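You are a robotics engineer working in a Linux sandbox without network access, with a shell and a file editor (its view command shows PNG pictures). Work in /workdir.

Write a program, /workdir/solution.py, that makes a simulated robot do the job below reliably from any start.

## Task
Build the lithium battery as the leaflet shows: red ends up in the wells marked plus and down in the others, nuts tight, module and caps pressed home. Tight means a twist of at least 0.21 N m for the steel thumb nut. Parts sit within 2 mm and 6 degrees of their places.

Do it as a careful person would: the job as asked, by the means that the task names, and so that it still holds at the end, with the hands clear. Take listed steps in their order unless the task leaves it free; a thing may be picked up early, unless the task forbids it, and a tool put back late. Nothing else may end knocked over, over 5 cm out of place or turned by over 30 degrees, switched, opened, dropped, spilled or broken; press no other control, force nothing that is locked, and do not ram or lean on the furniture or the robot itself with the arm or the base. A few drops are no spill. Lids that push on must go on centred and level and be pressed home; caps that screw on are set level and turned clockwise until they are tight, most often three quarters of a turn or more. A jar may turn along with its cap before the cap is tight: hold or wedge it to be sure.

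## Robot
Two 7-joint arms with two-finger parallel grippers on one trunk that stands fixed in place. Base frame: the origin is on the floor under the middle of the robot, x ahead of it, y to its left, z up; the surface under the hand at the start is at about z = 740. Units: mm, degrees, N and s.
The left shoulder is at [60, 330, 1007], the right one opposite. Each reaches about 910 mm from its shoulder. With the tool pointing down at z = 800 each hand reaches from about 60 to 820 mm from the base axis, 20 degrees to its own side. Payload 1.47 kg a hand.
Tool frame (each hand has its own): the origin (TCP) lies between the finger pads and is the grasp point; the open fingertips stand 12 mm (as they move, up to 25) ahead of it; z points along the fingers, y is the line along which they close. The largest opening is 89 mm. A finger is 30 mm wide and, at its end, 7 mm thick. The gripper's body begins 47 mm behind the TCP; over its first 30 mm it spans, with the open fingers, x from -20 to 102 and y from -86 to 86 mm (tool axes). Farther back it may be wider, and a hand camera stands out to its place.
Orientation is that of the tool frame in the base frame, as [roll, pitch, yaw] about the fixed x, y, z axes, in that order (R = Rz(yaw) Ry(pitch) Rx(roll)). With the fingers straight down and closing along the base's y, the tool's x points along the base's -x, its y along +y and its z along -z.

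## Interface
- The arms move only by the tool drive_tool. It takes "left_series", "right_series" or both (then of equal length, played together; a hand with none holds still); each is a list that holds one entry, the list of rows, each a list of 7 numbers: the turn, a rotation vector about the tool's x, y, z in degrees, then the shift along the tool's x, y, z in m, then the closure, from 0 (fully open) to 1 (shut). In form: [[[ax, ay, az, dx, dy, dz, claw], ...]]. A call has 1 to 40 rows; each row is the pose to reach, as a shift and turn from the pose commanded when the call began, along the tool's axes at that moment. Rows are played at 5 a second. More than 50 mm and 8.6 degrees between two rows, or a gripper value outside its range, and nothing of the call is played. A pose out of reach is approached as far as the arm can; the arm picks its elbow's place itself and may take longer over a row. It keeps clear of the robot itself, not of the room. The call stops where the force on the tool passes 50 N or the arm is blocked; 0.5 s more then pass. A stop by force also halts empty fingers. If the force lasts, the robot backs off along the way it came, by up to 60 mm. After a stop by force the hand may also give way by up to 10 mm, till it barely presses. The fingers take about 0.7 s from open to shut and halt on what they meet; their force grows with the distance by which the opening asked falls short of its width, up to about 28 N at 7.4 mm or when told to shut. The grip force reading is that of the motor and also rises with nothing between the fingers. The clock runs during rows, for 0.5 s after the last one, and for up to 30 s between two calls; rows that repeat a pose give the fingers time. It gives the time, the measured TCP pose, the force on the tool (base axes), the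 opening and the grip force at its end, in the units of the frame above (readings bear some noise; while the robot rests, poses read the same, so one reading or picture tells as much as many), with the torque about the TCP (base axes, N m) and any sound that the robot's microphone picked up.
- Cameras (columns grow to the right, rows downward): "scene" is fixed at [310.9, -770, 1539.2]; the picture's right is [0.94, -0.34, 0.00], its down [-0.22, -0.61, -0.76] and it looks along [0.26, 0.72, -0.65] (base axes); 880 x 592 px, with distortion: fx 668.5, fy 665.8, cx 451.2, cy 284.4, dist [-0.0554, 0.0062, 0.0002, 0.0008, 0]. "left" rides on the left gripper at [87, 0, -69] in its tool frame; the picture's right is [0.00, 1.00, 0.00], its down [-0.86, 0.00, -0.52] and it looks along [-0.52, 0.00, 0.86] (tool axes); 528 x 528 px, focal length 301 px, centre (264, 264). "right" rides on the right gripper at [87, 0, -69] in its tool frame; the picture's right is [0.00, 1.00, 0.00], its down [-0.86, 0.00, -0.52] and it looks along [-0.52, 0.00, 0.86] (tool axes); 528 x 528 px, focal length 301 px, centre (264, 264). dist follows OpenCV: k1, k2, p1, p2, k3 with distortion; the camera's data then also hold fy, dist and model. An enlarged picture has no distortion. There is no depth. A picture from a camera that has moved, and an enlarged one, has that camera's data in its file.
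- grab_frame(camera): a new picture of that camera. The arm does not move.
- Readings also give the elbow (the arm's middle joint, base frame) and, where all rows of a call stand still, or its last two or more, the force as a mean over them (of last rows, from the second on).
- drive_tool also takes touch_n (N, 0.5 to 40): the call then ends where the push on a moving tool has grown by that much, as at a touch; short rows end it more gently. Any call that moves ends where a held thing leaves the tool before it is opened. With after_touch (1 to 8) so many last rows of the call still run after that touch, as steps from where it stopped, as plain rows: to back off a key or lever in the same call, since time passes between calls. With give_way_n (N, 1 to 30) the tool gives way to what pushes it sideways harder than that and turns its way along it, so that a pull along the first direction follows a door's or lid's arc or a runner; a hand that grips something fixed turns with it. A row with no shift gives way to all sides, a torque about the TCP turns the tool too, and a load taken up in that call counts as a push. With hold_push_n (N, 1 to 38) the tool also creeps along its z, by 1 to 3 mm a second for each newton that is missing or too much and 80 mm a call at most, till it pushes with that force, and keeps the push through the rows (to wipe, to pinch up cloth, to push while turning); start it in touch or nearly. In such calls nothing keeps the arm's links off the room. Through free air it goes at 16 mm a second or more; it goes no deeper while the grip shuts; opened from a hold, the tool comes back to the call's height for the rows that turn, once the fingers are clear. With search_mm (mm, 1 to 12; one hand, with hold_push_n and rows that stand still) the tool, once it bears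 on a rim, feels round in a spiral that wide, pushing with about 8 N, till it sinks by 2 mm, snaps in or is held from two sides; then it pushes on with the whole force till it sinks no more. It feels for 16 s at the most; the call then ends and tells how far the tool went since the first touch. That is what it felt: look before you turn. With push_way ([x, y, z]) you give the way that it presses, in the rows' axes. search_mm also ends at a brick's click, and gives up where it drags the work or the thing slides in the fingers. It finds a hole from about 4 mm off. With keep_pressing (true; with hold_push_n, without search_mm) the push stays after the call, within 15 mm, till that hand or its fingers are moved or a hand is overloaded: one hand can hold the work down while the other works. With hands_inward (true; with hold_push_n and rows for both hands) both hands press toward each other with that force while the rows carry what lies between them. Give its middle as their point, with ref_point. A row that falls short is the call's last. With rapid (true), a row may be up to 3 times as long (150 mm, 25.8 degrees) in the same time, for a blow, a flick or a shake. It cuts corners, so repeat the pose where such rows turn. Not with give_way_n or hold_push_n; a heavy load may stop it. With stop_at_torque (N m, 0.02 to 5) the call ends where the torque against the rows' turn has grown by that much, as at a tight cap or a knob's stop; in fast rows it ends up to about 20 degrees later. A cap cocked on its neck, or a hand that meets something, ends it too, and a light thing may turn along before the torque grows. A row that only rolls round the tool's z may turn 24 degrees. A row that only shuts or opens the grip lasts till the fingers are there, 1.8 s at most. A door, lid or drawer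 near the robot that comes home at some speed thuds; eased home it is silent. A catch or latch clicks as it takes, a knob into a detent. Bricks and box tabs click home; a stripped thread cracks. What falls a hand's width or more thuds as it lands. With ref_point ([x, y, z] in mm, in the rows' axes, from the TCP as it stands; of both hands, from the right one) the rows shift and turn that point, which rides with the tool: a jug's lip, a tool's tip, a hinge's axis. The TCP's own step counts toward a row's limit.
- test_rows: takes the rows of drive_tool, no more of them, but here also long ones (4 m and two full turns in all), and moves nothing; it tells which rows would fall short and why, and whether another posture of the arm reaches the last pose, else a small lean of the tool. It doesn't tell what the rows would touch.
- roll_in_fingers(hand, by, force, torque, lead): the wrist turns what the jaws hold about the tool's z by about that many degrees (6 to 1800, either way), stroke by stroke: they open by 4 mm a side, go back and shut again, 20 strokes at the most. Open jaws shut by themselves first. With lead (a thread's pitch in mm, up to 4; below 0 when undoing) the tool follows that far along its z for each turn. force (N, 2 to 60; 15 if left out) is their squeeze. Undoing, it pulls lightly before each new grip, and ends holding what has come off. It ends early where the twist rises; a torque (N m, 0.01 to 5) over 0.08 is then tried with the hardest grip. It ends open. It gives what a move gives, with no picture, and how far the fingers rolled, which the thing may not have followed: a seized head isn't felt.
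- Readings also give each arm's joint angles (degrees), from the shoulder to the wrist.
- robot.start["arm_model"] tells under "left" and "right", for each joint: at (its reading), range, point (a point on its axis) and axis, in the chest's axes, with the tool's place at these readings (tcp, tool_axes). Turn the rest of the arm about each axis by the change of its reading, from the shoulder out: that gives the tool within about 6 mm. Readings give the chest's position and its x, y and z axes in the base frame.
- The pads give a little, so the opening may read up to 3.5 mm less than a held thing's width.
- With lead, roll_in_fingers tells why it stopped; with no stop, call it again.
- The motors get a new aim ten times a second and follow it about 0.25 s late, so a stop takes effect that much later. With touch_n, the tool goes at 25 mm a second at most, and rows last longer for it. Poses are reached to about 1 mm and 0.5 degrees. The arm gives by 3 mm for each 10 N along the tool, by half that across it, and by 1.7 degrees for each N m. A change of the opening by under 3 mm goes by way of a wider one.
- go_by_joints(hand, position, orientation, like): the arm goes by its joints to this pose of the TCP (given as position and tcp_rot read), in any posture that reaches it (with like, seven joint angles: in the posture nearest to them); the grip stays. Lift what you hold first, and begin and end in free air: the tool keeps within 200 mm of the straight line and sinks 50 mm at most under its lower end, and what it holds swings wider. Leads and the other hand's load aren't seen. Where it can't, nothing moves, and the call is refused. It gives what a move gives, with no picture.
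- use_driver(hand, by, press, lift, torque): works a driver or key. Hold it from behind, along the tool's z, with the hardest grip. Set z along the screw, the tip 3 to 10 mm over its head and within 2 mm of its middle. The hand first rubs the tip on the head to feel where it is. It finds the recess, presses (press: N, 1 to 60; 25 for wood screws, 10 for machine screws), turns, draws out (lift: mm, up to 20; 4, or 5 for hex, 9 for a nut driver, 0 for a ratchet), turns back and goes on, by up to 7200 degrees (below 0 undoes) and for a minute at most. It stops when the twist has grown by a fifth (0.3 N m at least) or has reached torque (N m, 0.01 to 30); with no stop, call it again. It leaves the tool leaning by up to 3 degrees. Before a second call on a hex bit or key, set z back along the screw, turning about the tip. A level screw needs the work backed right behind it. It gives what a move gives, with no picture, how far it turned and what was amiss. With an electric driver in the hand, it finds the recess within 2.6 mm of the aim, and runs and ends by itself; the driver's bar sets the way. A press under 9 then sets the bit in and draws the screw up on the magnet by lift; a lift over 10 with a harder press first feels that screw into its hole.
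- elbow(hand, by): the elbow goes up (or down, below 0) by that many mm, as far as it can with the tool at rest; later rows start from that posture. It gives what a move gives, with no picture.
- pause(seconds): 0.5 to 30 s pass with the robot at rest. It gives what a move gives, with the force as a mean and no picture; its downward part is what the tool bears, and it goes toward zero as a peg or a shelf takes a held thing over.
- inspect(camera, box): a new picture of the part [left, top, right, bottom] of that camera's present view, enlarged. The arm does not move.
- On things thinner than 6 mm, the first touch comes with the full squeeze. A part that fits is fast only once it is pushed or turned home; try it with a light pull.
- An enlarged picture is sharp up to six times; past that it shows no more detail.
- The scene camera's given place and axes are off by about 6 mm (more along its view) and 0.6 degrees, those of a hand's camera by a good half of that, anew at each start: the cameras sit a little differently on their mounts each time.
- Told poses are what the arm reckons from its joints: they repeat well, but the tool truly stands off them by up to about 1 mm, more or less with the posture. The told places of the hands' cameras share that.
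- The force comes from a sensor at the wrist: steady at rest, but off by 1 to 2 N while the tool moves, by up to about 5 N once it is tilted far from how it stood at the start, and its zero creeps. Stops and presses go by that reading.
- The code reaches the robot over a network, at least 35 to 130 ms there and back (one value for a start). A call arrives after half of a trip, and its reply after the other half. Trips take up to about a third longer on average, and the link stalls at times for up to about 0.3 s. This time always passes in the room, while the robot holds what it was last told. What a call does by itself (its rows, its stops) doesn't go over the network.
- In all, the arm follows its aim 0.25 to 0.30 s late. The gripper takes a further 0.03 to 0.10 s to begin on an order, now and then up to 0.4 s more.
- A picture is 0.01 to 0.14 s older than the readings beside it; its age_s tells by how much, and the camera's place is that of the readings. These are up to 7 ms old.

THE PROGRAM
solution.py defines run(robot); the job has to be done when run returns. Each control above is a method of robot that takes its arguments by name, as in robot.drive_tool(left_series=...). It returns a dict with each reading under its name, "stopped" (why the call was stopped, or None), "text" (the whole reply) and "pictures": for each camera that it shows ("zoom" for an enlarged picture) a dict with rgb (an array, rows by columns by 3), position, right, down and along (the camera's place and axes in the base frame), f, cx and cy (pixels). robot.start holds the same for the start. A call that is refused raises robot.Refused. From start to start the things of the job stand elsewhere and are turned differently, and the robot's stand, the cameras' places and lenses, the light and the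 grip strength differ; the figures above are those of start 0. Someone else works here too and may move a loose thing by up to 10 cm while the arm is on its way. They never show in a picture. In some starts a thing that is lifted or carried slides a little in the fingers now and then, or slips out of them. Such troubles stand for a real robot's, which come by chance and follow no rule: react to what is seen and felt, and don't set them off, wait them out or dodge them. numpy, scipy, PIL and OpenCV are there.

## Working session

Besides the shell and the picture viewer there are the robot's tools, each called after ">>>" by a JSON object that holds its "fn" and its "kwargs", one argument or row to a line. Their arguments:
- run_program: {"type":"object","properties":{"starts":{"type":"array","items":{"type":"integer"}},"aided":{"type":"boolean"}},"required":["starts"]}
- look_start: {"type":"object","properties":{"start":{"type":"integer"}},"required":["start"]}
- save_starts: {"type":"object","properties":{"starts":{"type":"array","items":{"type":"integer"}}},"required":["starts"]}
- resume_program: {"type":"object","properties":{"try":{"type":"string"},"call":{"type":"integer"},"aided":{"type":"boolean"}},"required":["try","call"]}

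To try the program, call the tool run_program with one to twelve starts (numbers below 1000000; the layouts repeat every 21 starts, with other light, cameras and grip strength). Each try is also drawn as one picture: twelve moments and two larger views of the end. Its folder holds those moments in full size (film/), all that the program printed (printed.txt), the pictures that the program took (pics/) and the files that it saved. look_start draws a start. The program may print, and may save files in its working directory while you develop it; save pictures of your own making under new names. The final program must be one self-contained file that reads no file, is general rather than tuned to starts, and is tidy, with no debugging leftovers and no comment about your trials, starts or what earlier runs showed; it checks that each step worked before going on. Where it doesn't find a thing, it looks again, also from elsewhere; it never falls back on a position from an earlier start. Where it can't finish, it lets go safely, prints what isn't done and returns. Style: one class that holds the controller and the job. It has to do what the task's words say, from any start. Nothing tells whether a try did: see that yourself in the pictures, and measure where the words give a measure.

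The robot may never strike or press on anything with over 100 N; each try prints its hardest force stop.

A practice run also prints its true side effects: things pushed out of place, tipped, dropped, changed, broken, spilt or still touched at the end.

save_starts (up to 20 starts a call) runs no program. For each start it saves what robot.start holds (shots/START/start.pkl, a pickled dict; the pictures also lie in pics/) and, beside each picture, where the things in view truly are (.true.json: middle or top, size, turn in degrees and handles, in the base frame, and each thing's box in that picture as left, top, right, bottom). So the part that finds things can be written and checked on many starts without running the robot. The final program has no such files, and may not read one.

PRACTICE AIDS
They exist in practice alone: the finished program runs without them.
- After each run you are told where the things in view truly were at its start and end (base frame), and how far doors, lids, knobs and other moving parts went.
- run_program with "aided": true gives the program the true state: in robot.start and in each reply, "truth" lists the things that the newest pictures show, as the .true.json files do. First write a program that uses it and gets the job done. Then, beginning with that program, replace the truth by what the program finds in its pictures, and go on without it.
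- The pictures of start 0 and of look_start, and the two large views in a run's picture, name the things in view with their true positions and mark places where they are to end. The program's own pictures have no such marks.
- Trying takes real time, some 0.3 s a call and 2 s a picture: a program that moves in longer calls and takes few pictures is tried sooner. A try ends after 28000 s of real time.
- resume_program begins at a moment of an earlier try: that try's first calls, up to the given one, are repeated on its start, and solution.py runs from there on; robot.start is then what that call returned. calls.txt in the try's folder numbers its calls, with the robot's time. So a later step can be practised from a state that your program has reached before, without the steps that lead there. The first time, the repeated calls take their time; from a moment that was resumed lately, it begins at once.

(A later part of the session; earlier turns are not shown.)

>>> {"fn": "run_program", "kwargs": {
  "starts": [148,149,151,152,153,156,157,158,159,160,163,166]
}}

```text
start 148: the program ran to its end; ended at 1283 s after 881 calls; force stops 0; side effects: none; picture: runs/026_start148/film.png
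truly, at the start (base frame, mm): lithium cell middle [373.0, 259.0, 786.0], turned -79.0 degrees; lithium cell middle [740.0, 147.0, 756.0], turned -90.0 degrees; lithium cell middle [415.0, 162.0, 786.0], turned 25.0 degrees; lithium cell middle [481.0, 286.0, 786.0], turned -166.0 degrees; lithium cell middle [631.0, 355.0, 775.0], turned 89.0 degrees; lithium cell middle [481.0, 162.0, 786.0], turned 51.0 degrees; lithium cell middle [573.0, 371.0, 775.0], turned -64.0 degrees; lithium cell middle [547.0, 224.0, 786.0], turned 44.0 degrees; lithium cell middle [547.0, 162.0, 786.0], turned -51.0 degrees; lithium cell middle [675.0, -41.0, 786.0], turned -177.0 degrees; lithium cell middle [613.0, 224.0, 786.0], turned -3.0 degrees; lithium cell middle [677.0, 300.0, 786.0], turned 180.0 degrees; cell divider middle [520.0, -239.0, 784.0], turned 0.0 degrees; contact lid middle [425.0, -39.0, 765.0], turned -90.0 degrees; steel thumb nut middle [405.0, -327.0, 762.0], turned -157.0 degrees; steel thumb nut middle [649.0, -282.0, 762.0], turned -146.0 degrees
truly, at the end (base frame, mm): lithium cell middle [552.0, -59.0, 795.0], turned 27.0 degrees; lithium cell middle [552.0, -139.0, 795.0], turned -124.0 degrees; lithium cell middle [552.0, 61.0, 795.0], turned 14.0 degrees; lithium cell middle [553.0, -99.0, 795.0], turned 77.0 degrees; lithium cell middle [619.0, -99.0, 795.0], turned 22.0 degrees; lithium cell middle [619.0, -138.0, 795.0], turned 99.0 degrees; lithium cell middle [552.0, 21.0, 795.0], turned 172.0 degrees; lithium cell middle [553.0, -19.0, 795.0], turned -57.0 degrees; lithium cell middle [618.0, -59.0, 795.0], turned -95.0 degrees; lithium cell middle [618.0, 61.0, 795.0], turned -173.0 degrees; lithium cell middle [618.0, 21.0, 795.0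], turned -86.0 degrees; lithium cell middle [618.0, -19.0, 795.0], turned 110.0 degrees; cell divider middle [585.0, -39.0, 793.0], turned 90.0 degrees; contact lid middle [585.0, -39.0, 836.0], turned -90.0 degrees; steel thumb nut middle [405.0, -327.0, 762.0], turned -157.0 degrees; steel thumb nut middle [649.0, -282.0, 762.0], turned -146.0 degrees
Trouble: the cell slipped out of the fingers
Trouble: the lid is not where it was
Trouble: the holder is not where it was
Trouble: the holder is not where it was
Trouble: the holder is not where it was
Trouble: the holder is not where it was
Trouble: the holder is not where it was
Trouble: the holder is not where it was
Trouble: the holder is not where it was
Trouble: the holder is not where it was
Trouble: the holder is not where it was
Trouble: the holder is not where it was
Trouble: the holder is not where it was
Trouble: the holder is not where it was
Trouble: the holder is not where it was
Trouble: the holder is not where it was
Stopped, as a step failed again and again.  Not done: lid in its place (1 x), nut in its place (2 x), nut run down (2 x), nut tight (3 x), module in its place (1 x), black cap in its place (1 x), red cap in its place (1 x)

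start 149: the program ran to its end; ended at 1123 s after 816 calls; force stops 0; side effects: none; picture: runs/026_start149/film.png
truly, at the start (base frame, mm): lithium cell middle [395.0, 319.0, 775.0], turned 33.0 degrees; lithium cell middle [273.0, 157.0, 775.0], turned 135.0 degrees; lithium cell middle [365.0, 112.0, 786.0], turned 25.0 degrees; lithium cell middle [431.0, 236.0, 786.0], turned -166.0 degrees; lithium cell middle [515.0, 303.0, 775.0], turned 116.0 degrees; lithium cell middle [431.0, 112.0, 786.0], turned 51.0 degrees; lithium cell middle [299.0, 245.0, 786.0], turned -116.0 degrees; lithium cell middle [497.0, 174.0, 786.0], turned 44.0 degrees; lithium cell middle [497.0, 112.0, 786.0], turned -51.0 degrees; lithium cell middle [334.0, 303.0, 775.0], turned -33.0 degrees; lithium cell middle [563.0, 174.0, 786.0], turned -3.0 degrees; lithium cell middle [648.0, 122.0, 775.0], turned -90.0 degrees; cell divider middle [470.0, -289.0, 784.0], turned 0.0 degrees; contact lid middle [375.0, -89.0, 765.0], turned -90.0 degrees; steel thumb nut middle [417.0, -461.0, 752.0], turned 163.0 degrees; steel thumb nut middle [612.0, -467.0, 751.0], turned 137.0 degrees
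truly, at the end (base frame, mm): lithium cell middle [569.0, -149.0, 795.0], turned -105.0 degrees; lithium cell middle [503.0, -189.0, 795.0], turned -139.0 degrees; lithium cell middle [503.0, -149.0, 795.0], turned -91.0 degrees; lithium cell middle [502.0, -69.0, 795.0], turned 96.0 degrees; lithium cell middle [569.0, -69.0, 795.0], turned 41.0 degrees; lithium cell middle [502.0, 12.0, 795.0], turned 39.0 degrees; lithium cell middle [502.0, -29.0, 795.0], turned 117.0 degrees; lithium cell middle [568.0, -109.0, 795.0], turned 4.0 degrees; lithium cell middle [569.0, -189.0, 795.0], turned 28.0 degrees; lithium cell middle [502.0, -109.0, 795.0], turned -127.0 degrees; lithium cell middle [568.0, -29.0, 795.0], turned -85.0 degrees; lithium cell middle [569.0, 11.0, 795.0], turned -79.0 degrees; contact lid middle [535.0, -89.0, 836.0], turned -90.0 degrees; steel thumb nut middle [417.0, -461.0, 752.0], turned 162.0 degrees; steel thumb nut middle [612.0, -467.0, 751.0], turned 137.0 degrees; balancer module middle [653.0, -272.0, 753.0], turned -4.0 degrees
Trouble: the nut is not where it was
Trouble: the nut is not where it was
Trouble: the holder is not where it was
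Trouble: the holder is not where it was
Trouble: the holder is not where it was
Trouble: the holder is not where it was
Trouble: the holder is not where it was
Trouble: the holder is not where it was
Trouble: the holder is not where it was
Trouble: the holder is not where it was
Trouble: the holder is not where it was
Trouble: the holder is not where it was
Trouble: the holder is not where it was
Trouble: the holder is not where it was
Trouble: the holder is not where it was
Trouble: the holder is not where it was
Trouble: the holder is not where it was
Trouble: the holder is not where it was
Stopped, as a step failed again and again.  Not done: lid in its place (1 x), nut in its place (2 x), nut run down (2 x), nut tight (3 x), module in its place (1 x), black cap in its place (1 x), red cap in its place (1 x)

start 151: the program ran to its end; ended at 1054 s after 763 calls; force stops 0; side effects: none; picture: runs/026_start151/film.png
truly, at the start (base frame, mm): lithium cell middle [723.0, 149.0, 786.0], turned -103.0 degrees; lithium cell middle [540.0, 370.0, 775.0], turned 180.0 degrees; lithium cell middle [465.0, 162.0, 786.0], turned 25.0 degrees; lithium cell middle [531.0, 286.0, 786.0], turned -166.0 degrees; lithium cell middle [373.0, 134.0, 775.0], turned 80.0 degrees; lithium cell middle [531.0, 162.0, 786.0], turned 51.0 degrees; lithium cell middle [780.0, 78.0, 756.0], turned -90.0 degrees; lithium cell middle [597.0, 224.0, 786.0], turned 44.0 degrees; lithium cell middle [597.0, 162.0, 786.0], turned -51.0 degrees; lithium cell middle [728.0, 304.0, 786.0], turned -63.0 degrees; lithium cell middle [663.0, 224.0, 786.0], turned -3.0 degrees; lithium cell middle [702.0, 369.0, 775.0], turned 10.0 degrees; cell divider middle [570.0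, -239.0, 784.0], turned 0.0 degrees; contact lid middle [475.0, -39.0, 765.0], turned -90.0 degrees; steel thumb nut middle [760.0, -45.0, 751.0], turned -117.0 degrees; steel thumb nut middle [410.0, -286.0, 762.0], turned 177.0 degrees
truly, at the end (base frame, mm): lithium cell middle [603.0, -59.0, 795.0], turned 55.0 degrees; lithium cell middle [602.0, 62.0, 795.0], turned 5.0 degrees; lithium cell middle [603.0, -98.0, 795.0], turned -101.0 degrees; lithium cell middle [668.0, -138.0, 795.0], turned 99.0 degrees; lithium cell middle [603.0, -139.0, 795.0], turned -52.0 degrees; lithium cell middle [602.0, -19.0, 795.0], turned -69.0 degrees; lithium cell middle [668.0, -59.0, 795.0], turned -164.0 degrees; lithium cell middle [669.0, -19.0, 795.0], turned -179.0 degrees; lithium cell middle [602.0, 21.0, 795.0], turned -103.0 degrees; contact lid middle [635.0, -39.0, 836.0], turned -90.0 degrees; steel thumb nut middle [760.0, -45.0, 751.0], turned -117.0 degrees; steel thumb nut middle [410.0, -286.0, 762.0], turned 177.0 degrees; balancer module middle [651.0, -418.0, 753.0], turned 98.0 degrees; red terminal cap middle [455.0, -301.0, 761.0], turned 18.0 degrees; black terminal cap middle [669.0, -273.0, 761.0], turned -112.0 degrees
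Trouble: the holder is not where it was
Trouble: the holder is not where it was
Trouble: the holder is not where it was
Trouble: the holder is not where it was
Trouble: the holder is not where it was
Trouble: the holder is not where it was
Trouble: the holder is not where it was
Trouble: the holder is not where it was
Trouble: the holder is not where it was
Trouble: the holder is not where it was
Trouble: the holder is not where it was
Trouble: the holder is not where it was
Trouble: the holder is not where it was
Trouble: the holder is not where it was
Trouble: the holder is not where it was
Trouble: the holder is not where it was
Stopped, as a step failed again and again.  Not done: lid in its place (1 x), nut in its place (2 x), nut run down (2 x), nut tight (3 x), module in its place (1 x), black cap in its place (1 x), red cap in its place (1 x)

start 152: the program ran to its end; ended at 969 s after 754 calls; force stops 0; side effects: none; picture: runs/026_start152/film.png
truly, at the start (base frame, mm): lithium cell middle [343.0, 179.0, 786.0], turned -90.0 degrees; lithium cell middle [323.0, -26.0, 775.0], turned 126.0 degrees; lithium cell middle [415.0, 162.0, 786.0], turned 25.0 degrees; lithium cell middle [481.0, 286.0, 786.0], turned -166.0 degrees; lithium cell middle [320.0, 286.0, 775.0], turned 59.0 degrees; lithium cell middle [481.0, 162.0, 786.0], turned 51.0 degrees; lithium cell middle [490.0, 367.0, 775.0], turned -42.0 degrees; lithium cell middle [547.0, 224.0, 786.0], turned 44.0 degrees; lithium cell middle [547.0, 162.0, 786.0], turned -51.0 degrees; lithium cell middle [738.0, 70.0, 756.0], turned 89.0 degrees; lithium cell middle [613.0, 224.0, 786.0], turned -3.0 degrees; lithium cell middle [674.0, 363.0, 775.0], turned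 2.0 degrees; cell divider middle [520.0, -239.0, 784.0], turned 0.0 degrees; contact lid middle [425.0, -39.0, 765.0], turned -90.0 degrees; steel thumb nut middle [465.0, -294.0, 762.0], turned 26.0 degrees; steel thumb nut middle [556.0, -416.0, 754.0], turned 179.0 degrees
truly, at the end (base frame, mm): lithium cell middle [619.0, -99.0, 795.0], turned -113.0 degrees; lithium cell middle [552.0, 22.0, 795.0], turned 106.0 degrees; lithium cell middle [552.0, -18.0, 795.0], turned 6.0 degrees; lithium cell middle [552.0, -99.0, 795.0], turned 85.0 degrees; lithium cell middle [552.0, -58.0, 795.0], turned 21.0 degrees; lithium cell middle [618.0, -138.0, 795.0], turned 93.0 degrees; lithium cell middle [619.0, -19.0, 795.0], turned -166.0 degrees; lithium cell middle [619.0, -59.0, 795.0], turned -1.0 degrees; lithium cell middle [552.0, 61.0, 795.0], turned -90.0 degrees; lithium cell middle [553.0, -139.0, 795.0], turned 154.0 degrees; lithium cell middle [618.0, 21.0, 795.0], turned -82.0 degrees; lithium cell middle [619.0, 61.0, 795.0], turned -17.0 degrees; contact lid middle [585.0, -39.0, 836.0], turned -90.0 degrees; steel thumb nut middle [465.0, -294.0, 762.0], turned 26.0 degrees; steel thumb nut middle [556.0, -416.0, 754.0], turned 179.0 degrees; balancer module middle [715.0, -122.0, 751.0], turned 53.0 degrees
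Trouble: the holder is not where it was
Trouble: the holder is not where it was
Trouble: the holder is not where it was
Trouble: the holder is not where it was
Trouble: the holder is not where it was
Trouble: the holder is not where it was
Trouble: the holder is not where it was
Trouble: the holder is not where it was
Trouble: the holder is not where it was
Trouble: the holder is not where it was
Trouble: the holder is not where it was
Trouble: the holder is not where it was
Trouble: the holder is not where it was
Trouble: the holder is not where it was
Trouble: the holder is not where it was
Trouble: the holder is not where it was
Stopped, as a step failed again and again.  Not done: lid in its place (1 x), nut in its place (2 x), nut run down (2 x), nut tight (3 x), module in its place (1 x), black cap in its place (1 x), red cap in its place (1 x)

start 153: the program ran to its end; ended at 1313 s after 981 calls; force stops 0; side effects: none; picture: runs/026_start153/film.png
truly, at the start (base frame, mm): lithium cell middle [589.0, 331.0, 775.0], turned -7.0 degrees; lithium cell middle [551.0, 319.0, 756.0], turned 180.0 degrees; lithium cell middle [365.0, 112.0, 786.0], turned 25.0 degrees; lithium cell middle [431.0, 236.0, 786.0], turned -166.0 degrees; lithium cell middle [676.0, 111.0, 756.0], turned -91.0 degrees; lithium cell middle [431.0, 112.0, 786.0], turned 51.0 degrees; lithium cell middle [351.0, 303.0, 775.0], turned 33.0 degrees; lithium cell middle [497.0, 174.0, 786.0], turned 44.0 degrees; lithium cell middle [497.0, 112.0, 786.0], turned -51.0 degrees; lithium cell middle [446.0, 314.0, 775.0], turned 37.0 degrees; lithium cell middle [563.0, 174.0, 786.0], turned -3.0 degrees; lithium cell middle [623.0, 163.0, 786.0], turned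 -84.0 degrees; cell divider middle [470.0, -289.0, 784.0], turned 0.0 degrees; contact lid middle [375.0, -89.0, 765.0], turned -90.0 degrees; steel thumb nut middle [273.0, -236.0, 754.0], turned 91.0 degrees; steel thumb nut middle [625.0, -235.0, 762.0], turned -38.0 degrees
truly, at the end (base frame, mm): lithium cell middle [568.0, -69.0, 795.0], turned -104.0 degrees; lithium cell middle [502.0, -109.0, 795.0], turned 49.0 degrees; lithium cell middle [503.0, -149.0, 795.0], turned -84.0 degrees; lithium cell middle [503.0, -69.0, 795.0], turned 79.0 degrees; lithium cell middle [502.0, -189.0, 795.0], turned -4.0 degrees; lithium cell middle [502.0, 11.0, 795.0], turned 21.0 degrees; lithium cell middle [569.0, -149.0, 795.0], turned -12.0 degrees; lithium cell middle [568.0, -109.0, 795.0], turned 7.0 degrees; lithium cell middle [568.0, -188.0, 795.0], turned 38.0 degrees; lithium cell middle [502.0, -29.0, 795.0], turned -40.0 degrees; lithium cell middle [568.0, -29.0, 795.0], turned -66.0 degrees; lithium cell middle [568.0, 11.0, 795.0], turned -125.0 degrees; contact lid middle [535.0, -89.0, 836.0], turned -90.0 degrees; steel thumb nut middle [273.0, -236.0, 754.0], turned 91.0 degrees; steel thumb nut middle [625.0, -235.0, 762.0], turned -38.0 degrees; balancer module middle [622.0, -342.0, 764.0], turned -92.0 degrees
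Trouble: the cell slipped out of the fingers
Trouble: the cell is not where it was
Trouble: the cell slipped out of the fingers
Trouble: the holder is not where it was
Trouble: the holder is not where it was
Trouble: the holder is not where it was
Trouble: the holder is not where it was
Trouble: the holder is not where it was
Trouble: the holder is not where it was
Trouble: the holder is not where it was
Trouble: the holder is not where it was
Trouble: the holder is not where it was
Trouble: the holder is not where it was
Trouble: the holder is not where it was
Trouble: the holder is not where it was
Trouble: the holder is not where it was
Trouble: the holder is not where it was
Trouble: the holder is not where it was
Trouble: the holder is not where it was
Stopped, as a step failed again and again.  Not done: lid in its place (1 x), nut in its place (2 x), nut run down (2 x), nut tight (3 x), module in its place (1 x), black cap in its place (1 x), red cap in its place (1 x)

start 156: the program ran to its end; ended at 2435 s after 1593 calls; force stops 0; side effects: cells on the floor; picture: runs/026_start156/film.png
truly, at the start (base frame, mm): lithium cell middle [374.0, 304.0, 786.0], turned -127.0 degrees; lithium cell middle [486.0, 364.0, 775.0], turned 97.0 degrees; lithium cell middle [415.0, 162.0, 786.0], turned 25.0 degrees; lithium cell middle [481.0, 286.0, 786.0], turned -166.0 degrees; lithium cell middle [704.0, 281.0, 775.0], turned 150.0 degrees; lithium cell middle [481.0, 162.0, 786.0], turned 51.0 degrees; lithium cell middle [587.0, 364.0, 775.0], turned 74.0 degrees; lithium cell middle [547.0, 224.0, 786.0], turned 44.0 degrees; lithium cell middle [547.0, 162.0, 786.0], turned -51.0 degrees; lithium cell middle [727.0, 191.0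, 756.0], turned 90.0 degrees; lithium cell middle [613.0, 224.0, 786.0], turned -3.0 degrees; lithium cell middle [700.0, 127.0, 775.0], turned -27.0 degrees; cell divider middle [520.0, -239.0, 784.0], turned 0.0 degrees; contact lid middle [425.0, -39.0, 765.0], turned -90.0 degrees; steel thumb nut middle [382.0, -413.0, 751.0], turned -82.0 degrees; steel thumb nut middle [689.0, -237.0, 751.0], turned -117.0 degrees
truly, at the end (base frame, mm): lithium cell middle [103.0, 242.0, 16.0], turned 39.0 degrees; lithium cell middle [552.0, 21.0, 795.0], turned -42.0 degrees; lithium cell middle [553.0, 62.0, 795.0], turned 14.0 degrees; lithium cell middle [552.0, -19.0, 795.0], turned 93.0 degrees; lithium cell middle [618.0, -19.0, 795.0], turned 52.0 degrees; lithium cell middle [618.0, -138.0, 795.0], turned 91.0 degrees; lithium cell middle [619.0, -99.0, 795.0], turned 25.0 degrees; lithium cell middle [619.0, -59.0, 795.0], turned 7.0 degrees; lithium cell middle [552.0, -99.0, 795.0], turned -144.0 degrees; lithium cell middle [552.0, -59.0, 795.0], turned 1.0 degrees; lithium cell middle [619.0, 21.0, 795.0], turned -78.0 degrees; lithium cell middle [619.0, 61.0, 795.0], turned -50.0 degrees; cell divider middle [520.0, -239.0, 784.0], turned 0.0 degrees; contact lid middle [425.0, -39.0, 765.0], turned -90.0 degrees; steel thumb nut middle [382.0, -413.0, 751.0], turned -82.0 degrees; steel thumb nut middle [689.0, -237.0, 751.0], turned -117.0 degrees
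Trouble: the cell slipped out of the fingers
Trouble: the cell slipped out of the fingers
Trouble: the cell slipped out of the fingers
Trouble: no cell is in sight
Trouble: the cell is not where it was
Trouble: the cell is not where it was
Trouble: no cell is in sight
Trouble: the cell is not where it was
Trouble: the cell is not where it was
Trouble: no cell is in sight
Trouble: the cell is not where it was
Trouble: the cell is not where it was
Trouble: no cell is in sight
Trouble: the cell is not where it was
Trouble: no cell is in sight
Trouble: the cell is not where it was
Trouble: no cell is in sight
Trouble: the cell is not where it was
Trouble: no cell is in sight
Trouble: the cell is not where it was
Trouble: no cell is in sight
Trouble: the cell is not where it was
Trouble: the cell is not where it was
Stopped, as a step failed again and again.  Not done: cell in its place (1 x), divider in its place (1 x), lid in its place (1 x), nut in its place (2 x), nut run down (2 x), nut tight (3 x), module in its place (1 x), black cap in its place (1 x), red cap in its place (1 x)

start 157: the program ran to its end; ended at 973 s after 744 calls; force stops 0; side effects: none; picture: runs/026_start157/film.png
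truly, at the start (base frame, mm): lithium cell middle [661.0, 315.0, 775.0], turned 67.0 degrees; lithium cell middle [447.0, 310.0, 775.0], turned -159.0 degrees; lithium cell middle [415.0, 112.0, 786.0], turned 25.0 degrees; lithium cell middle [481.0, 236.0, 786.0], turned -166.0 degrees; lithium cell middle [708.0, 8.0, 775.0], turned 5.0 degrees; lithium cell middle [481.0, 112.0, 786.0], turned 51.0 degrees; lithium cell middle [672.0, 233.0, 786.0], turned -122.0 degrees; lithium cell middle [547.0, 174.0, 786.0], turned 44.0 degrees; lithium cell middle [547.0, 112.0, 786.0], turned -51.0 degrees; lithium cell middle [699.0, 111.0, 775.0], turned -178.0 degrees; lithium cell middle [613.0, 174.0, 786.0], turned -3.0 degrees; lithium cell middle [319.0, 70.0, 775.0], turned 141.0 degrees; cell divider middle [520.0, -289.0, 784.0], turned 0.0 degrees; contact lid middle [425.0, -89.0, 765.0], turned -90.0 degrees; steel thumb nut middle [371.0, -290.0, 762.0], turned 13.0 degrees; steel thumb nut middle [415.0, -442.0, 762.0], turned -65.0 degrees
truly, at the end (base frame, mm): lithium cell middle [552.0, -109.0, 795.0], turned -53.0 degrees; lithium cell middle [553.0, -189.0, 795.0], turned -166.0 degrees; lithium cell middle [618.0, -188.0, 795.0], turned 51.0 degrees; lithium cell middle [552.0, -149.0, 795.0], turned 86.0 degrees; lithium cell middle [619.0, 12.0, 795.0], turned 30.0 degrees; lithium cell middle [618.0, -28.0, 795.0], turned 100.0 degrees; lithium cell middle [552.0, -29.0, 795.0], turned 114.0 degrees; lithium cell middle [552.0, 12.0, 795.0], turned 25.0 degrees; lithium cell middle [618.0, -108.0, 795.0], turned -21.0 degrees; lithium cell middle [619.0, -148.0, 795.0], turned -144.0 degrees; lithium cell middle [552.0, -69.0, 795.0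], turned -111.0 degrees; lithium cell middle [618.0, -68.0, 795.0], turned 179.0 degrees; contact lid middle [585.0, -89.0, 836.0], turned -90.0 degrees; steel thumb nut middle [371.0, -290.0, 762.0], turned 13.0 degrees; steel thumb nut middle [415.0, -442.0, 762.0], turned -65.0 degrees; balancer module middle [711.0, -377.0, 751.0], turned -130.0 degrees
Trouble: the holder is not where it was
Trouble: the holder is not where it was
Trouble: the holder is not where it was
Trouble: the holder is not where it was
Trouble: the holder is not where it was
Trouble: the holder is not where it was
Trouble: the holder is not where it was
Trouble: the holder is not where it was
Trouble: the holder is not where it was
Trouble: the holder is not where it was
Trouble: the holder is not where it was
Trouble: the holder is not where it was
Trouble: the holder is not where it was
Trouble: the holder is not where it was
Trouble: the holder is not where it was
Trouble: the holder is not where it was
Stopped, as a step failed again and again.  Not done: lid in its place (1 x), nut in its place (2 x), nut run down (2 x), nut tight (3 x), module in its place (1 x), black cap in its place (1 x), red cap in its place (1 x)

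start 158: the program ran to its end; ended at 1955 s after 1292 calls; force stops 0; side effects: cells on the floor; picture: runs/026_start158/film.png
truly, at the start (base frame, mm): lithium cell middle [318.0, 257.0, 775.0], turned 12.0 degrees; lithium cell middle [340.0, 349.0, 775.0], turned -8.0 degrees; lithium cell middle [415.0, 162.0, 786.0], turned 25.0 degrees; lithium cell middle [481.0, 286.0, 786.0], turned -166.0 degrees; lithium cell middle [572.0, 356.0, 775.0], turned 2.0 degrees; lithium cell middle [481.0, 162.0, 786.0], turned 51.0 degrees; lithium cell middle [708.0, 154.0, 775.0], turned 50.0 degrees; lithium cell middle [547.0, 224.0, 786.0], turned 44.0 degrees; lithium cell middle [547.0, 162.0, 786.0], turned -51.0 degrees; lithium cell middle [492.0, 340.0, 775.0], turned 171.0 degrees; lithium cell middle [613.0, 224.0, 786.0], turned -3.0 degrees; lithium cell middle [320.0, 197.0, 775.0], turned 54.0 degrees; cell divider middle [520.0, -239.0, 784.0], turned 0.0 degrees; contact lid middle [425.0, -39.0, 765.0], turned -90.0 degrees; steel thumb nut middle [369.0, -363.0, 762.0], turned -106.0 degrees; steel thumb nut middle [469.0, -461.0, 751.0], turned 171.0 degrees
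truly, at the end (base frame, mm): lithium cell middle [-107.0, 600.0, 16.0], turned -88.0 degrees; lithium cell middle [553.0, -59.0, 795.0], turned -124.0 degrees; lithium cell middle [552.0, 62.0, 795.0], turned 2.0 degrees; lithium cell middle [552.0, -99.0, 795.0], turned 85.0 degrees; lithium cell middle [618.0, -19.0, 795.0], turned -92.0 degrees; lithium cell middle [618.0, -139.0, 795.0], turned 92.0 degrees; lithium cell middle [619.0, 61.0, 795.0], turned 54.0 degrees; lithium cell middle [553.0, -18.0, 795.0], turned 48.0 degrees; lithium cell middle [619.0, -59.0, 795.0], turned -92.0 degrees; lithium cell middle [619.0, -98.0, 795.0], turned 28.0 degrees; lithium cell middle [618.0, 21.0, 795.0], turned -85.0 degrees; lithium cell middle [552.0, 22.0, 795.0], turned 20.0 degrees; cell divider middle [520.0, -239.0, 784.0], turned 0.0 degrees; contact lid middle [425.0, -39.0, 765.0], turned -90.0 degrees; steel thumb nut middle [369.0, -363.0, 762.0], turned -106.0 degrees; steel thumb nut middle [469.0, -461.0, 751.0], turned 171.0 degrees
Trouble: the cell slipped out of the fingers
Trouble: the cell is not where it was
Trouble: no cell is in sight
Trouble: the cell is not where it was
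Trouble: no cell is in sight
Trouble: the cell is not where it was
Trouble: no cell is in sight
Trouble: the cell is not where it was
Trouble: no cell is in sight
Trouble: no cell is in sight
Trouble: the cell is not where it was
Trouble: no cell is in sight
Trouble: no cell is in sight
Trouble: the cell is not where it was
Stopped, as a step failed again and again.  Not done: cell in its place (1 x), divider in its place (1 x), lid in its place (1 x), nut in its place (2 x), nut run down (2 x), nut tight (3 x), module in its place (1 x), black cap in its place (1 x), red cap in its place (1 x)

start 159: the program ran to its end; ended at 1059 s after 844 calls; force stops 0; side effects: none; picture: runs/026_start159/film.png
truly, at the start (base frame, mm): lithium cell middle [538.0, 372.0, 775.0], turned -75.0 degrees; lithium cell middle [360.0, 215.0, 786.0], turned -69.0 degrees; lithium cell middle [415.0, 162.0, 786.0], turned 25.0 degrees; lithium cell middle [481.0, 286.0, 786.0], turned -166.0 degrees; lithium cell middle [700.0, 102.0, 775.0], turned 40.0 degrees; lithium cell middle [481.0, 162.0, 786.0], turned 51.0 degrees; lithium cell middle [377.0, 281.0, 786.0], turned -163.0 degrees; lithium cell middle [547.0, 224.0, 786.0], turned 44.0 degrees; lithium cell middle [547.0, 162.0, 786.0], turned -51.0 degrees; lithium cell middle [597.0, 370.0, 775.0], turned 112.0 degrees; lithium cell middle [613.0, 224.0, 786.0], turned -3.0 degrees; lithium cell middle [674.0, 317.0, 786.0], turned 159.0 degrees; cell divider middle [520.0, -239.0, 784.0], turned 0.0 degrees; contact lid middle [425.0, -39.0, 765.0], turned -90.0 degrees; steel thumb nut middle [651.0, -305.0, 762.0], turned -91.0 degrees; steel thumb nut middle [499.0, -363.0, 762.0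], turned -120.0 degrees
truly, at the end (base frame, mm): lithium cell middle [552.0, -140.0, 795.0], turned -101.0 degrees; lithium cell middle [553.0, 21.0, 795.0], turned -110.0 degrees; lithium cell middle [552.0, -18.0, 795.0], turned 5.0 degrees; lithium cell middle [552.0, -99.0, 795.0], turned 53.0 degrees; lithium cell middle [618.0, 61.0, 795.0], turned 32.0 degrees; lithium cell middle [553.0, 62.0, 795.0], turned 31.0 degrees; lithium cell middle [552.0, -58.0, 795.0], turned 163.0 degrees; lithium cell middle [618.0, -59.0, 795.0], turned 7.0 degrees; lithium cell middle [618.0, -138.0, 795.0], turned 35.0 degrees; lithium cell middle [619.0, -99.0, 795.0], turned 56.0 degrees; lithium cell middle [618.0, 21.0, 795.0], turned -82.0 degrees; lithium cell middle [618.0, -19.0, 795.0], turned 80.0 degrees; cell divider middle [585.0, -39.0, 793.0], turned 90.0 degrees; contact lid middle [585.0, -39.0, 836.0], turned -90.0 degrees; steel thumb nut middle [651.0, -305.0, 762.0], turned -91.0 degrees; steel thumb nut middle [499.0, -363.0, 762.0], turned -120.0 degrees
Trouble: the cell slipped out of the fingers
Trouble: the cell slipped out of the fingers
Trouble: the holder is not where it was
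Trouble: the holder is not where it was
Trouble: the holder is not where it was
Trouble: the holder is not where it was
Trouble: the holder is not where it was
Trouble: the holder is not where it was
Trouble: the holder is not where it was
Trouble: the holder is not where it was
Trouble: the holder is not where it was
Trouble: the holder is not where it was
Trouble: the holder is not where it was
Trouble: the holder is not where it was
Trouble: the holder is not where it was
Trouble: the holder is not where it was
Trouble: the holder is not where it was
Trouble: the holder is not where it was
Stopped, as a step failed again and again.  Not done: lid in its place (1 x), nut in its place (2 x), nut run down (2 x), nut tight (3 x), module in its place (1 x), black cap in its place (1 x), red cap in its place (1 x)

start 160: the program ran to its end; ended at 878 s after 695 calls; force stops 0; side effects: none; picture: runs/026_start160/film.png
truly, at the start (base frame, mm): lithium cell middle [473.0, 331.0, 786.0], turned 4.0 degrees; lithium cell middle [634.0, 427.0, 775.0], turned -78.0 degrees; lithium cell middle [515.0, 212.0, 786.0], turned 25.0 degrees; lithium cell middle [581.0, 336.0, 786.0], turned -166.0 degrees; lithium cell middle [571.0, 414.0, 775.0], turned 63.0 degrees; lithium cell middle [581.0, 212.0, 786.0], turned 51.0 degrees; lithium cell middle [797.0, 205.0, 775.0], turned -105.0 degrees; lithium cell middle [647.0, 274.0, 786.0], turned 44.0 degrees; lithium cell middle [647.0, 212.0, 786.0], turned -51.0 degrees; lithium cell middle [776.0, 406.0, 775.0], turned -99.0 degrees; lithium cell middle [713.0, 274.0, 786.0], turned -3.0 degrees; lithium cell middle [796.0, 23.0, 775.0], turned 124.0 degrees; cell divider middle [620.0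, -189.0, 784.0], turned 0.0 degrees; contact lid middle [525.0, 11.0, 765.0], turned -90.0 degrees; steel thumb nut middle [449.0, -316.0, 762.0], turned 14.0 degrees; steel thumb nut middle [628.0, -266.0, 762.0], turned 79.0 degrees
truly, at the end (base frame, mm): lithium cell middle [719.0, -48.0, 795.0], turned 11.0 degrees; lithium cell middle [652.0, 71.0, 795.0], turned -38.0 degrees; lithium cell middle [717.0, -9.0, 795.0], turned 33.0 degrees; lithium cell middle [653.0, -49.0, 795.0], turned 103.0 degrees; lithium cell middle [652.0, -9.0, 795.0], turned -83.0 degrees; lithium cell middle [718.0, -89.0, 795.0], turned 88.0 degrees; lithium cell middle [718.0, 111.0, 795.0], turned -132.0 degrees; lithium cell middle [653.0, 31.0, 795.0], turned 116.0 degrees; lithium cell middle [653.0, 111.0, 795.0], turned -8.0 degrees; lithium cell middle [653.0, -89.0, 795.0], turned -148.0 degrees; lithium cell middle [718.0, 71.0, 795.0], turned -41.0 degrees; lithium cell middle [719.0, 31.0, 795.0], turned 39.0 degrees; contact lid middle [685.0, 11.0, 836.0], turned -90.0 degrees; steel thumb nut middle [449.0, -316.0, 762.0], turned 14.0 degrees; steel thumb nut middle [628.0, -266.0, 762.0], turned 79.0 degrees; balancer module middle [697.0, -223.0, 762.0], turned -171.0 degrees
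Trouble: the holder is not where it was
Trouble: the holder is not where it was
Trouble: the holder is not where it was
Trouble: the holder is not where it was
Trouble: the holder is not where it was
Trouble: the holder is not where it was
Trouble: the holder is not where it was
Trouble: the holder is not where it was
Trouble: the holder is not where it was
Trouble: the holder is not where it was
Trouble: the holder is not where it was
Trouble: the holder is not where it was
Trouble: the holder is not where it was
Trouble: the holder is not where it was
Trouble: the holder is not where it was
Trouble: the holder is not where it was
Stopped, as a step failed again and again.  Not done: lid in its place (1 x), nut in its place (2 x), nut run down (2 x), nut tight (3 x), module in its place (1 x), black cap in its place (1 x), red cap in its place (1 x)

start 163: the program ran to its end; ended at 948 s after 680 calls; force stops 0; side effects: none; picture: runs/026_start163/film.png
truly, at the start (base frame, mm): lithium cell middle [573.0, 242.0, 786.0], turned 34.0 degrees; lithium cell middle [269.0, 356.0, 775.0], turned -7.0 degrees; lithium cell middle [315.0, 162.0, 786.0], turned 25.0 degrees; lithium cell middle [381.0, 286.0, 786.0], turned -166.0 degrees; lithium cell middle [384.0, 363.0, 775.0], turned -127.0 degrees; lithium cell middle [381.0, 162.0, 786.0], turned 51.0 degrees; lithium cell middle [504.0, 371.0, 775.0], turned 6.0 degrees; lithium cell middle [447.0, 224.0, 786.0], turned 44.0 degrees; lithium cell middle [447.0, 162.0, 786.0], turned -51.0 degrees; lithium cell middle [596.0, 154.0, 775.0], turned 152.0 degrees; lithium cell middle [513.0, 224.0, 786.0], turned -3.0 degrees; lithium cell middle [253.0, 170.0, 786.0], turned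 5.0 degrees; cell divider middle [420.0, -239.0, 784.0], turned 0.0 degrees; contact lid middle [325.0, -39.0, 765.0], turned -90.0 degrees; steel thumb nut middle [228.0, -153.0, 751.0], turned 117.0 degrees; steel thumb nut middle [291.0, -417.0, 751.0], turned 51.0 degrees
truly, at the end (base frame, mm): lithium cell middle [519.0, 61.0, 795.0], turned 0.0 degrees; lithium cell middle [452.0, -59.0, 795.0], turned -138.0 degrees; lithium cell middle [452.0, -99.0, 795.0], turned -87.0 degrees; lithium cell middle [452.0, -19.0, 795.0], turned 94.0 degrees; lithium cell middle [518.0, -99.0, 795.0], turned 108.0 degrees; lithium cell middle [518.0, -139.0, 795.0], turned -24.0 degrees; lithium cell middle [518.0, -19.0, 795.0], turned -95.0 degrees; lithium cell middle [452.0, 61.0, 795.0], turned 70.0 degrees; lithium cell middle [518.0, -59.0, 795.0], turned -96.0 degrees; lithium cell middle [641.0, 38.0, 756.0], turned 180.0 degrees; lithium cell middle [518.0, 21.0, 795.0], turned -82.0 degrees; lithium cell middle [452.0, 21.0, 795.0], turned -111.0 degrees; cell divider middle [420.0, -239.0, 784.0], turned 0.0 degrees; contact lid middle [325.0, -39.0, 765.0], turned -90.0 degrees; steel thumb nut middle [228.0, -153.0, 751.0], turned 117.0 degrees; steel thumb nut middle [291.0, -417.0, 751.0], turned 51.0 degrees
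Trouble: the cell slipped out of the fingers
Trouble: no way was found to bring the cell to its place
Trouble: no way was found to bring the cell to its place
Trouble: no way was found to bring the cell to its place
Trouble: no way was found to bring the cell to its place
Trouble: no way was found to bring the cell to its place
Trouble: no way was found to bring the cell to its place
Trouble: no way was found to bring the cell to its place
Trouble: no way was found to bring the cell to its place
Stopped, as a step failed again and again.  Not done: cell in its place (1 x), divider in its place (1 x), lid in its place (1 x), nut in its place (2 x), nut run down (2 x), nut tight (3 x), module in its place (1 x), black cap in its place (1 x), red cap in its place (1 x)

start 166: the program ran to its end; ended at 993 s after 772 calls; force stops 0; side effects: none; picture: runs/026_start166/film.png
truly, at the start (base frame, mm): lithium cell middle [642.0, 370.0, 775.0], turned -14.0 degrees; lithium cell middle [499.0, 379.0, 775.0], turned -85.0 degrees; lithium cell middle [465.0, 162.0, 786.0], turned 25.0 degrees; lithium cell middle [531.0, 286.0, 786.0], turned -166.0 degrees; lithium cell middle [760.0, 35.0, 775.0], turned -53.0 degrees; lithium cell middle [531.0, 162.0, 786.0], turned 51.0 degrees; lithium cell middle [797.0, 247.0, 756.0], turned 91.0 degrees; lithium cell middle [597.0, 224.0, 786.0], turned 44.0 degrees; lithium cell middle [597.0, 162.0, 786.0], turned -51.0 degrees; lithium cell middle [421.0, 278.0, 786.0], turned 78.0 degrees; lithium cell middle [663.0, 224.0, 786.0], turned -3.0 degrees; lithium cell middle [752.0, -44.0, 775.0], turned 148.0 degrees; cell divider middle [570.0, -239.0, 784.0], turned 0.0 degrees; contact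 lid middle [475.0, -39.0, 765.0], turned -90.0 degrees; steel thumb nut middle [700.0, -352.0, 762.0], turned -45.0 degrees; steel thumb nut middle [613.0, -426.0, 751.0], turned 104.0 degrees
truly, at the end (base frame, mm): lithium cell middle [603.0, 21.0, 795.0], turned -133.0 degrees; lithium cell middle [602.0, -59.0, 795.0], turned 159.0 degrees; lithium cell middle [668.0, -138.0, 795.0], turned 66.0 degrees; lithium cell middle [603.0, -98.0, 795.0], turned -102.0 degrees; lithium cell middle [668.0, -58.0, 795.0], turned 107.0 degrees; lithium cell middle [603.0, -139.0, 795.0], turned 86.0 degrees; lithium cell middle [602.0, -19.0, 795.0], turned -50.0 degrees; lithium cell middle [603.0, 62.0, 795.0], turned 1.0 degrees; lithium cell middle [669.0, -99.0, 795.0], turned 70.0 degrees; lithium cell middle [668.0, 21.0, 795.0], turned -82.0 degrees; lithium cell middle [668.0, -18.0, 795.0], turned -155.0 degrees; contact lid middle [635.0, -39.0, 836.0], turned -90.0 degrees; steel thumb nut middle [700.0, -352.0, 762.0], turned -45.0 degrees; steel thumb nut middle [613.0, -426.0, 751.0], turned 104.0 degrees; balancer module middle [753.0, -287.0, 753.0], turned 175.0 degrees; red terminal cap middle [741.0, -142.0, 750.0], turned -119.0 degrees
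Trouble: the holder is not where it was
Trouble: the holder is not where it was
Trouble: the holder is not where it was
Trouble: the holder is not where it was
Trouble: the holder is not where it was
Trouble: the holder is not where it was
Trouble: the holder is not where it was
Trouble: the holder is not where it was
Trouble: the holder is not where it was
Trouble: the holder is not where it was
Trouble: the holder is not where it was
Trouble: the holder is not where it was
Trouble: the holder is not where it was
Trouble: the holder is not where it was
Trouble: the holder is not where it was
Trouble: the holder is not where it was
Stopped, as a step failed again and again.  Not done: lid in its place (1 x), nut in its place (2 x), nut run down (2 x), nut tight (3 x), module in its place (1 x), black cap in its place (1 x), red cap in its place (1 x)
```

```bash
cd /workdir; cp -r src dev/src_026; awk '/== bring divider/,/!! RECOVER/' runs/026_start151/trace.txt | cut -c1-220; for s in 148 149 151 152 153 157 159 160 166; do grep -A40 "== bring divider" runs/026_start$s/trace.txt | grep "follow divider" | tail -2 | cut -c1-200; done
```

```text
== bring divider call 436 t631 done 24 MB283
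PLAN divider right final=True cost1.5 [ 571. -238.  784.]->[637. -37. 799.] lean 0/0 w2 grip[ 0.  -0.  37.4] 0.4s
  #437 t634 l go_by [ 500.   347.2 1240.4] g42.5 F[-0.5 -0.1 -0.4] Mz0.00   
  #438 t635 r drive1 [ 500.4 -346.3 1240.1] g10.5 F[-0.3  0.1  0.7] Mz-0.01   
  #439 t637 r go_by [ 570.1 -237.5  955.4] g10.5 F[-0.3  0.2  0.5] Mz-0.01   
    follow divider True q0.91 n150 d[ 0.2 -0.5  0. ] r[-0.  -0.   0.1] at [ 570.7 -238.4  784. ] v[441, 442]
  #443 t640 r drive3 [ 570.6 -238.1  852.5] g10.5 F[0.  0.  0.3] Mz-0.01   
    follow divider True q0.95 n65 d[-1.8 -0.4 -0. ] r[ 0.   0.  -0.1] at [ 568.9 -238.8  784. ] v[445]
  #446 t644 r drive8 [ 570.8 -238.4  821.2] g10.5 F[-0.5  0.2  0.4] Mz-0.01 {'touch_n': 4}  
  #447 t645 r drive1 [ 570.6 -238.4  820.9] g2.0 F[-0.5 -0.2  0.6] Mz0.03   
  #448 t646 r drive3 [ 570.7 -238.5  930.9] g2.0 F[-0.2  0.3  0.4] Mz-0.02   
  #449 t649 r go_by [637.1 -37.1 931.6] g2.0 F[-0.7 -0.1  0.6] Mz-0.01   
    LOAD divider q[] d[0. 0. 0.] r[0. 0. 0.] v[451, 452]
    follow holder True q0.84 n682 d[-1.5 -1.4  0. ] r[ 0.   0.  -0.2] at [635.5 -38.7 751. ] v[451, 452]
  #453 t651 r drive2 [635.4 -38.7 880.1] g2.0 F[-0.3  0.3  0. ] Mz-0.01   
    LOAD divider q[] d[0. 0. 0.] r[0. 0. 0.] v[455, 456]
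    follow holder True q0.86 n477 d[-0.  -0.7  0.1] r[-0. -0. -0.] at [635.4 -39.3 751.1] v[455, 456]
  #457 t655 r drive6 [635.3 -37.3 860.6] g2.0 F[-1.1  0.3  0. ] Mz0.08 {'touch_n': 4}  
  #458 t658 r drive11 [634.7 -39.  850.7] g2.0 F[-0.8  0.5  0. ] Mz0.10   
  #459 t659 r drive5 [634.9 -38.7 830.1] g2.0 F[0.4 1.5 1.1] Mz0.12 {'touch_n': 7}  
  #460 t661 r drive1 [634.4 -39.  828.9] g10.1 F[-0.4  0.3  0.5] Mz-0.01   
  #461 t662 r drive3 [634.  -39.4 909.3] g10.1 F[-0.5  0.   0.1] Mz-0.02   
  #462 t664 r go_by [667.5 -22.9 969.4] g10.1 F[-0.1  0.3  0.3] Mz-0.01   
    follow holder True q0.86 n795 d[-0.7  0.9 -0. ] r[ 0.1  0.  -0. ] at [634.7 -38.4 751. ] v[464, 465]
    follow divider True q0.56 n98 d[ 0.1 -0.1  0. ] r[-0.1 -1.3  0.3] at [634.8 -38.6 793. ] v[464, 465]
== bring lid call 465 t666 done 25 MB283
PLAN lid right final=True cost0.2 [476. -38. 751.]->[635. -39. 822.] lean 0/0 w60 grip[ 0.   0.  35.8] 0.2s
  #466 t668 r drive1 [667.4 -22.9 969.3] g69.8 F[-0.1  0.6  0.4] Mz-0.02   
  #467 t670 r go_by [475.8 -38.4 920.8] g69.8 F[-0.3  0.3  0.6] Mz-0.01   
    follow lid True q0.94 n868 d[-1.  -0.4  0. ] r[ 0.   0.  -0.1] at [475.1 -38.7 751.2] v[469, 470]
  #471 t672 r drive3 [474.6 -38.8 806.8] g69.8 F[-0.5  0.4  0.2] Mz-0.01   
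    follow lid True q0.91 n268 d[ 0.  -0.1  0. ] r[0. 0. 0.] at [475.2 -38.8 751.2] v[473]
  #474 t676 r drive6 [475.4 -38.4 787.3] g69.8 F[-0.3  0.2  0.5] Mz-0.01 {'touch_n': 4}  
  #475 t677 r drive1 [475.5 -38.4 787.3] g60.1 F[-1.8 -0.6  3.4] Mz0.03   
  #476 t679 r drive3 [475.6 -38.7 897.6] g60.1 F[-0.2  0.3 -2.3] Mz-0.01   
  #477 t681 r go_by [635.5 -38.8 908.8] g60.1 F[-0.9  0.3 -2.2] Mz-0.01   
    LOAD lid q[0.89 0.42 0.22] d[ 0.3 -0.1  0. ] r[-0.1  0.1 -0. ] v[479, 480]
    follow holder True q0.67 n184 d[-0.3 -0.2  0. ] r[ 0.  -0.   0.2] at [634.4 -38.7 751. ] v[479, 480]
  #481 t683 r drive1 [634.2 -38.2 883.8] g60.1 F[-0.6  0.1 -2.5] Mz-0.01   
    LOAD lid q[0.92 0.36 0.15] d[-0.1 -0.1  0.2] r[-0.1 -0.1  0. ] v[483, 484]
    follow holder True q0.59 n84 d[-0.4  0.1  0. ] r[ 0.   0.  -0.2] at [634.  -38.6 751. ] v[483, 484]
  #485 t688 r drive7 [635.1 -38.7 858. ] g60.1 F[ 1.   0.3 -1.6] Mz-0.01 {'touch_n': 4} STOP stopped in row 7 (right hand): the force on the to 
  #486 t689 r drive1 [634.3 -38.2 858.1] g69.4 F[-0.6  0.3  0.4] Mz0.00   
  #487 t690 r drive2 [633.4 -37.7 902.8] g69.4 F[-0.2  0.5  0.4] Mz-0.01   
    follow holder False q0.12 n986 d[0. 0. 0.] r[0. 0. 0.] at [634.  -38.6 751. ] v[489, 490]
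    search holder v[489, 490] 2.9s: 
!! RECOVER the holder is not where it was
    follow divider True q0.92 n65 d[-0.4 -0.3 -0. ] r[-0.  0.  0.] at [ 520.  -239.8  784. ] v[530]
    follow divider True q0.74 n102 d[ 0.9  0.2 -0. ] r[ 0.5  2.  -0.3] at [586.4 -39.7 792.9] v[549, 550]
    follow divider True q0.95 n64 d[-0.4 -0.  -0. ] r[ 0.  0. -0.] at [ 471.1 -289.3  784. ] v[502]
    follow divider True q0.76 n92 d[ 0.6 -1.3 -0.1] r[ 1.3  0.9 -1.4] at [537.  -90.2 792.9] v[521, 522]
    follow divider True q0.95 n65 d[-1.8 -0.4 -0. ] r[ 0.   0.  -0.1] at [ 568.9 -238.8  784. ] v[445]
    follow divider True q0.56 n98 d[ 0.1 -0.1  0. ] r[-0.1 -1.3  0.3] at [634.8 -38.6 793. ] v[464, 465]
    follow divider True q0.95 n65 d[-0.4 -0.1 -0. ] r[ 0.  0. -0.] at [ 520.9 -238.8  784. ] v[439]
    follow divider True q0.56 n103 d[-0.5  0.3  0. ] r[0.3 0.  0.3] at [585.9 -38.5 793. ] v[458, 459]
    follow divider True q0.94 n65 d[-0.  -0.3 -0. ] r[ 0.  0. -0.] at [ 470.5 -289.5  784. ] v[682]
    follow divider True q0.60 n96 d[ 1.4 -0.4 -0. ] r[ 0.4  0.9 -0.3] at [536.2 -89.8 793. ] v[701, 702]
    follow divider True q0.91 n65 d[-0.  -0.2  0. ] r[-0.  0. -0.] at [ 520.9 -288.6  784. ] v[428]
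    follow divider True q0.72 n98 d[ 1.4 -0.6 -0. ] r[ 0.2  1.2 -0.2] at [586.7 -88.7 793. ] v[447, 448]
    follow divider True q0.81 n67 d[-0.1 -0.3 -0. ] r[-0.   0.   0.1] at [ 520.8 -238.2  784. ] v[530]
    follow divider True q0.66 n100 d[ 0.9 -0.  -0. ] r[ 0.6  1.9 -0.2] at [586.4 -38.2 793. ] v[549, 550]
    follow divider True q0.91 n62 d[-0.  -0.1 -0. ] r[ 0.  -0.   0.1] at [ 619.6 -188.4  784. ] v[382]
    follow divider True q0.56 n135 d[-0.9  0.3  0. ] r[-0.1 -0.6  0.5] at [684.   12.  792.9] v[401, 402]
    follow divider True q0.97 n62 d[0.6 0.  0. ] r[ 0.  0. -0.] at [ 571.2 -238.8  784. ] v[457]
    follow divider True q0.74 n94 d[ 1.6 -0.4 -0. ] r[ 0.3  0.4 -0.1] at [636.8 -39.1 793. ] v[476, 477]
```

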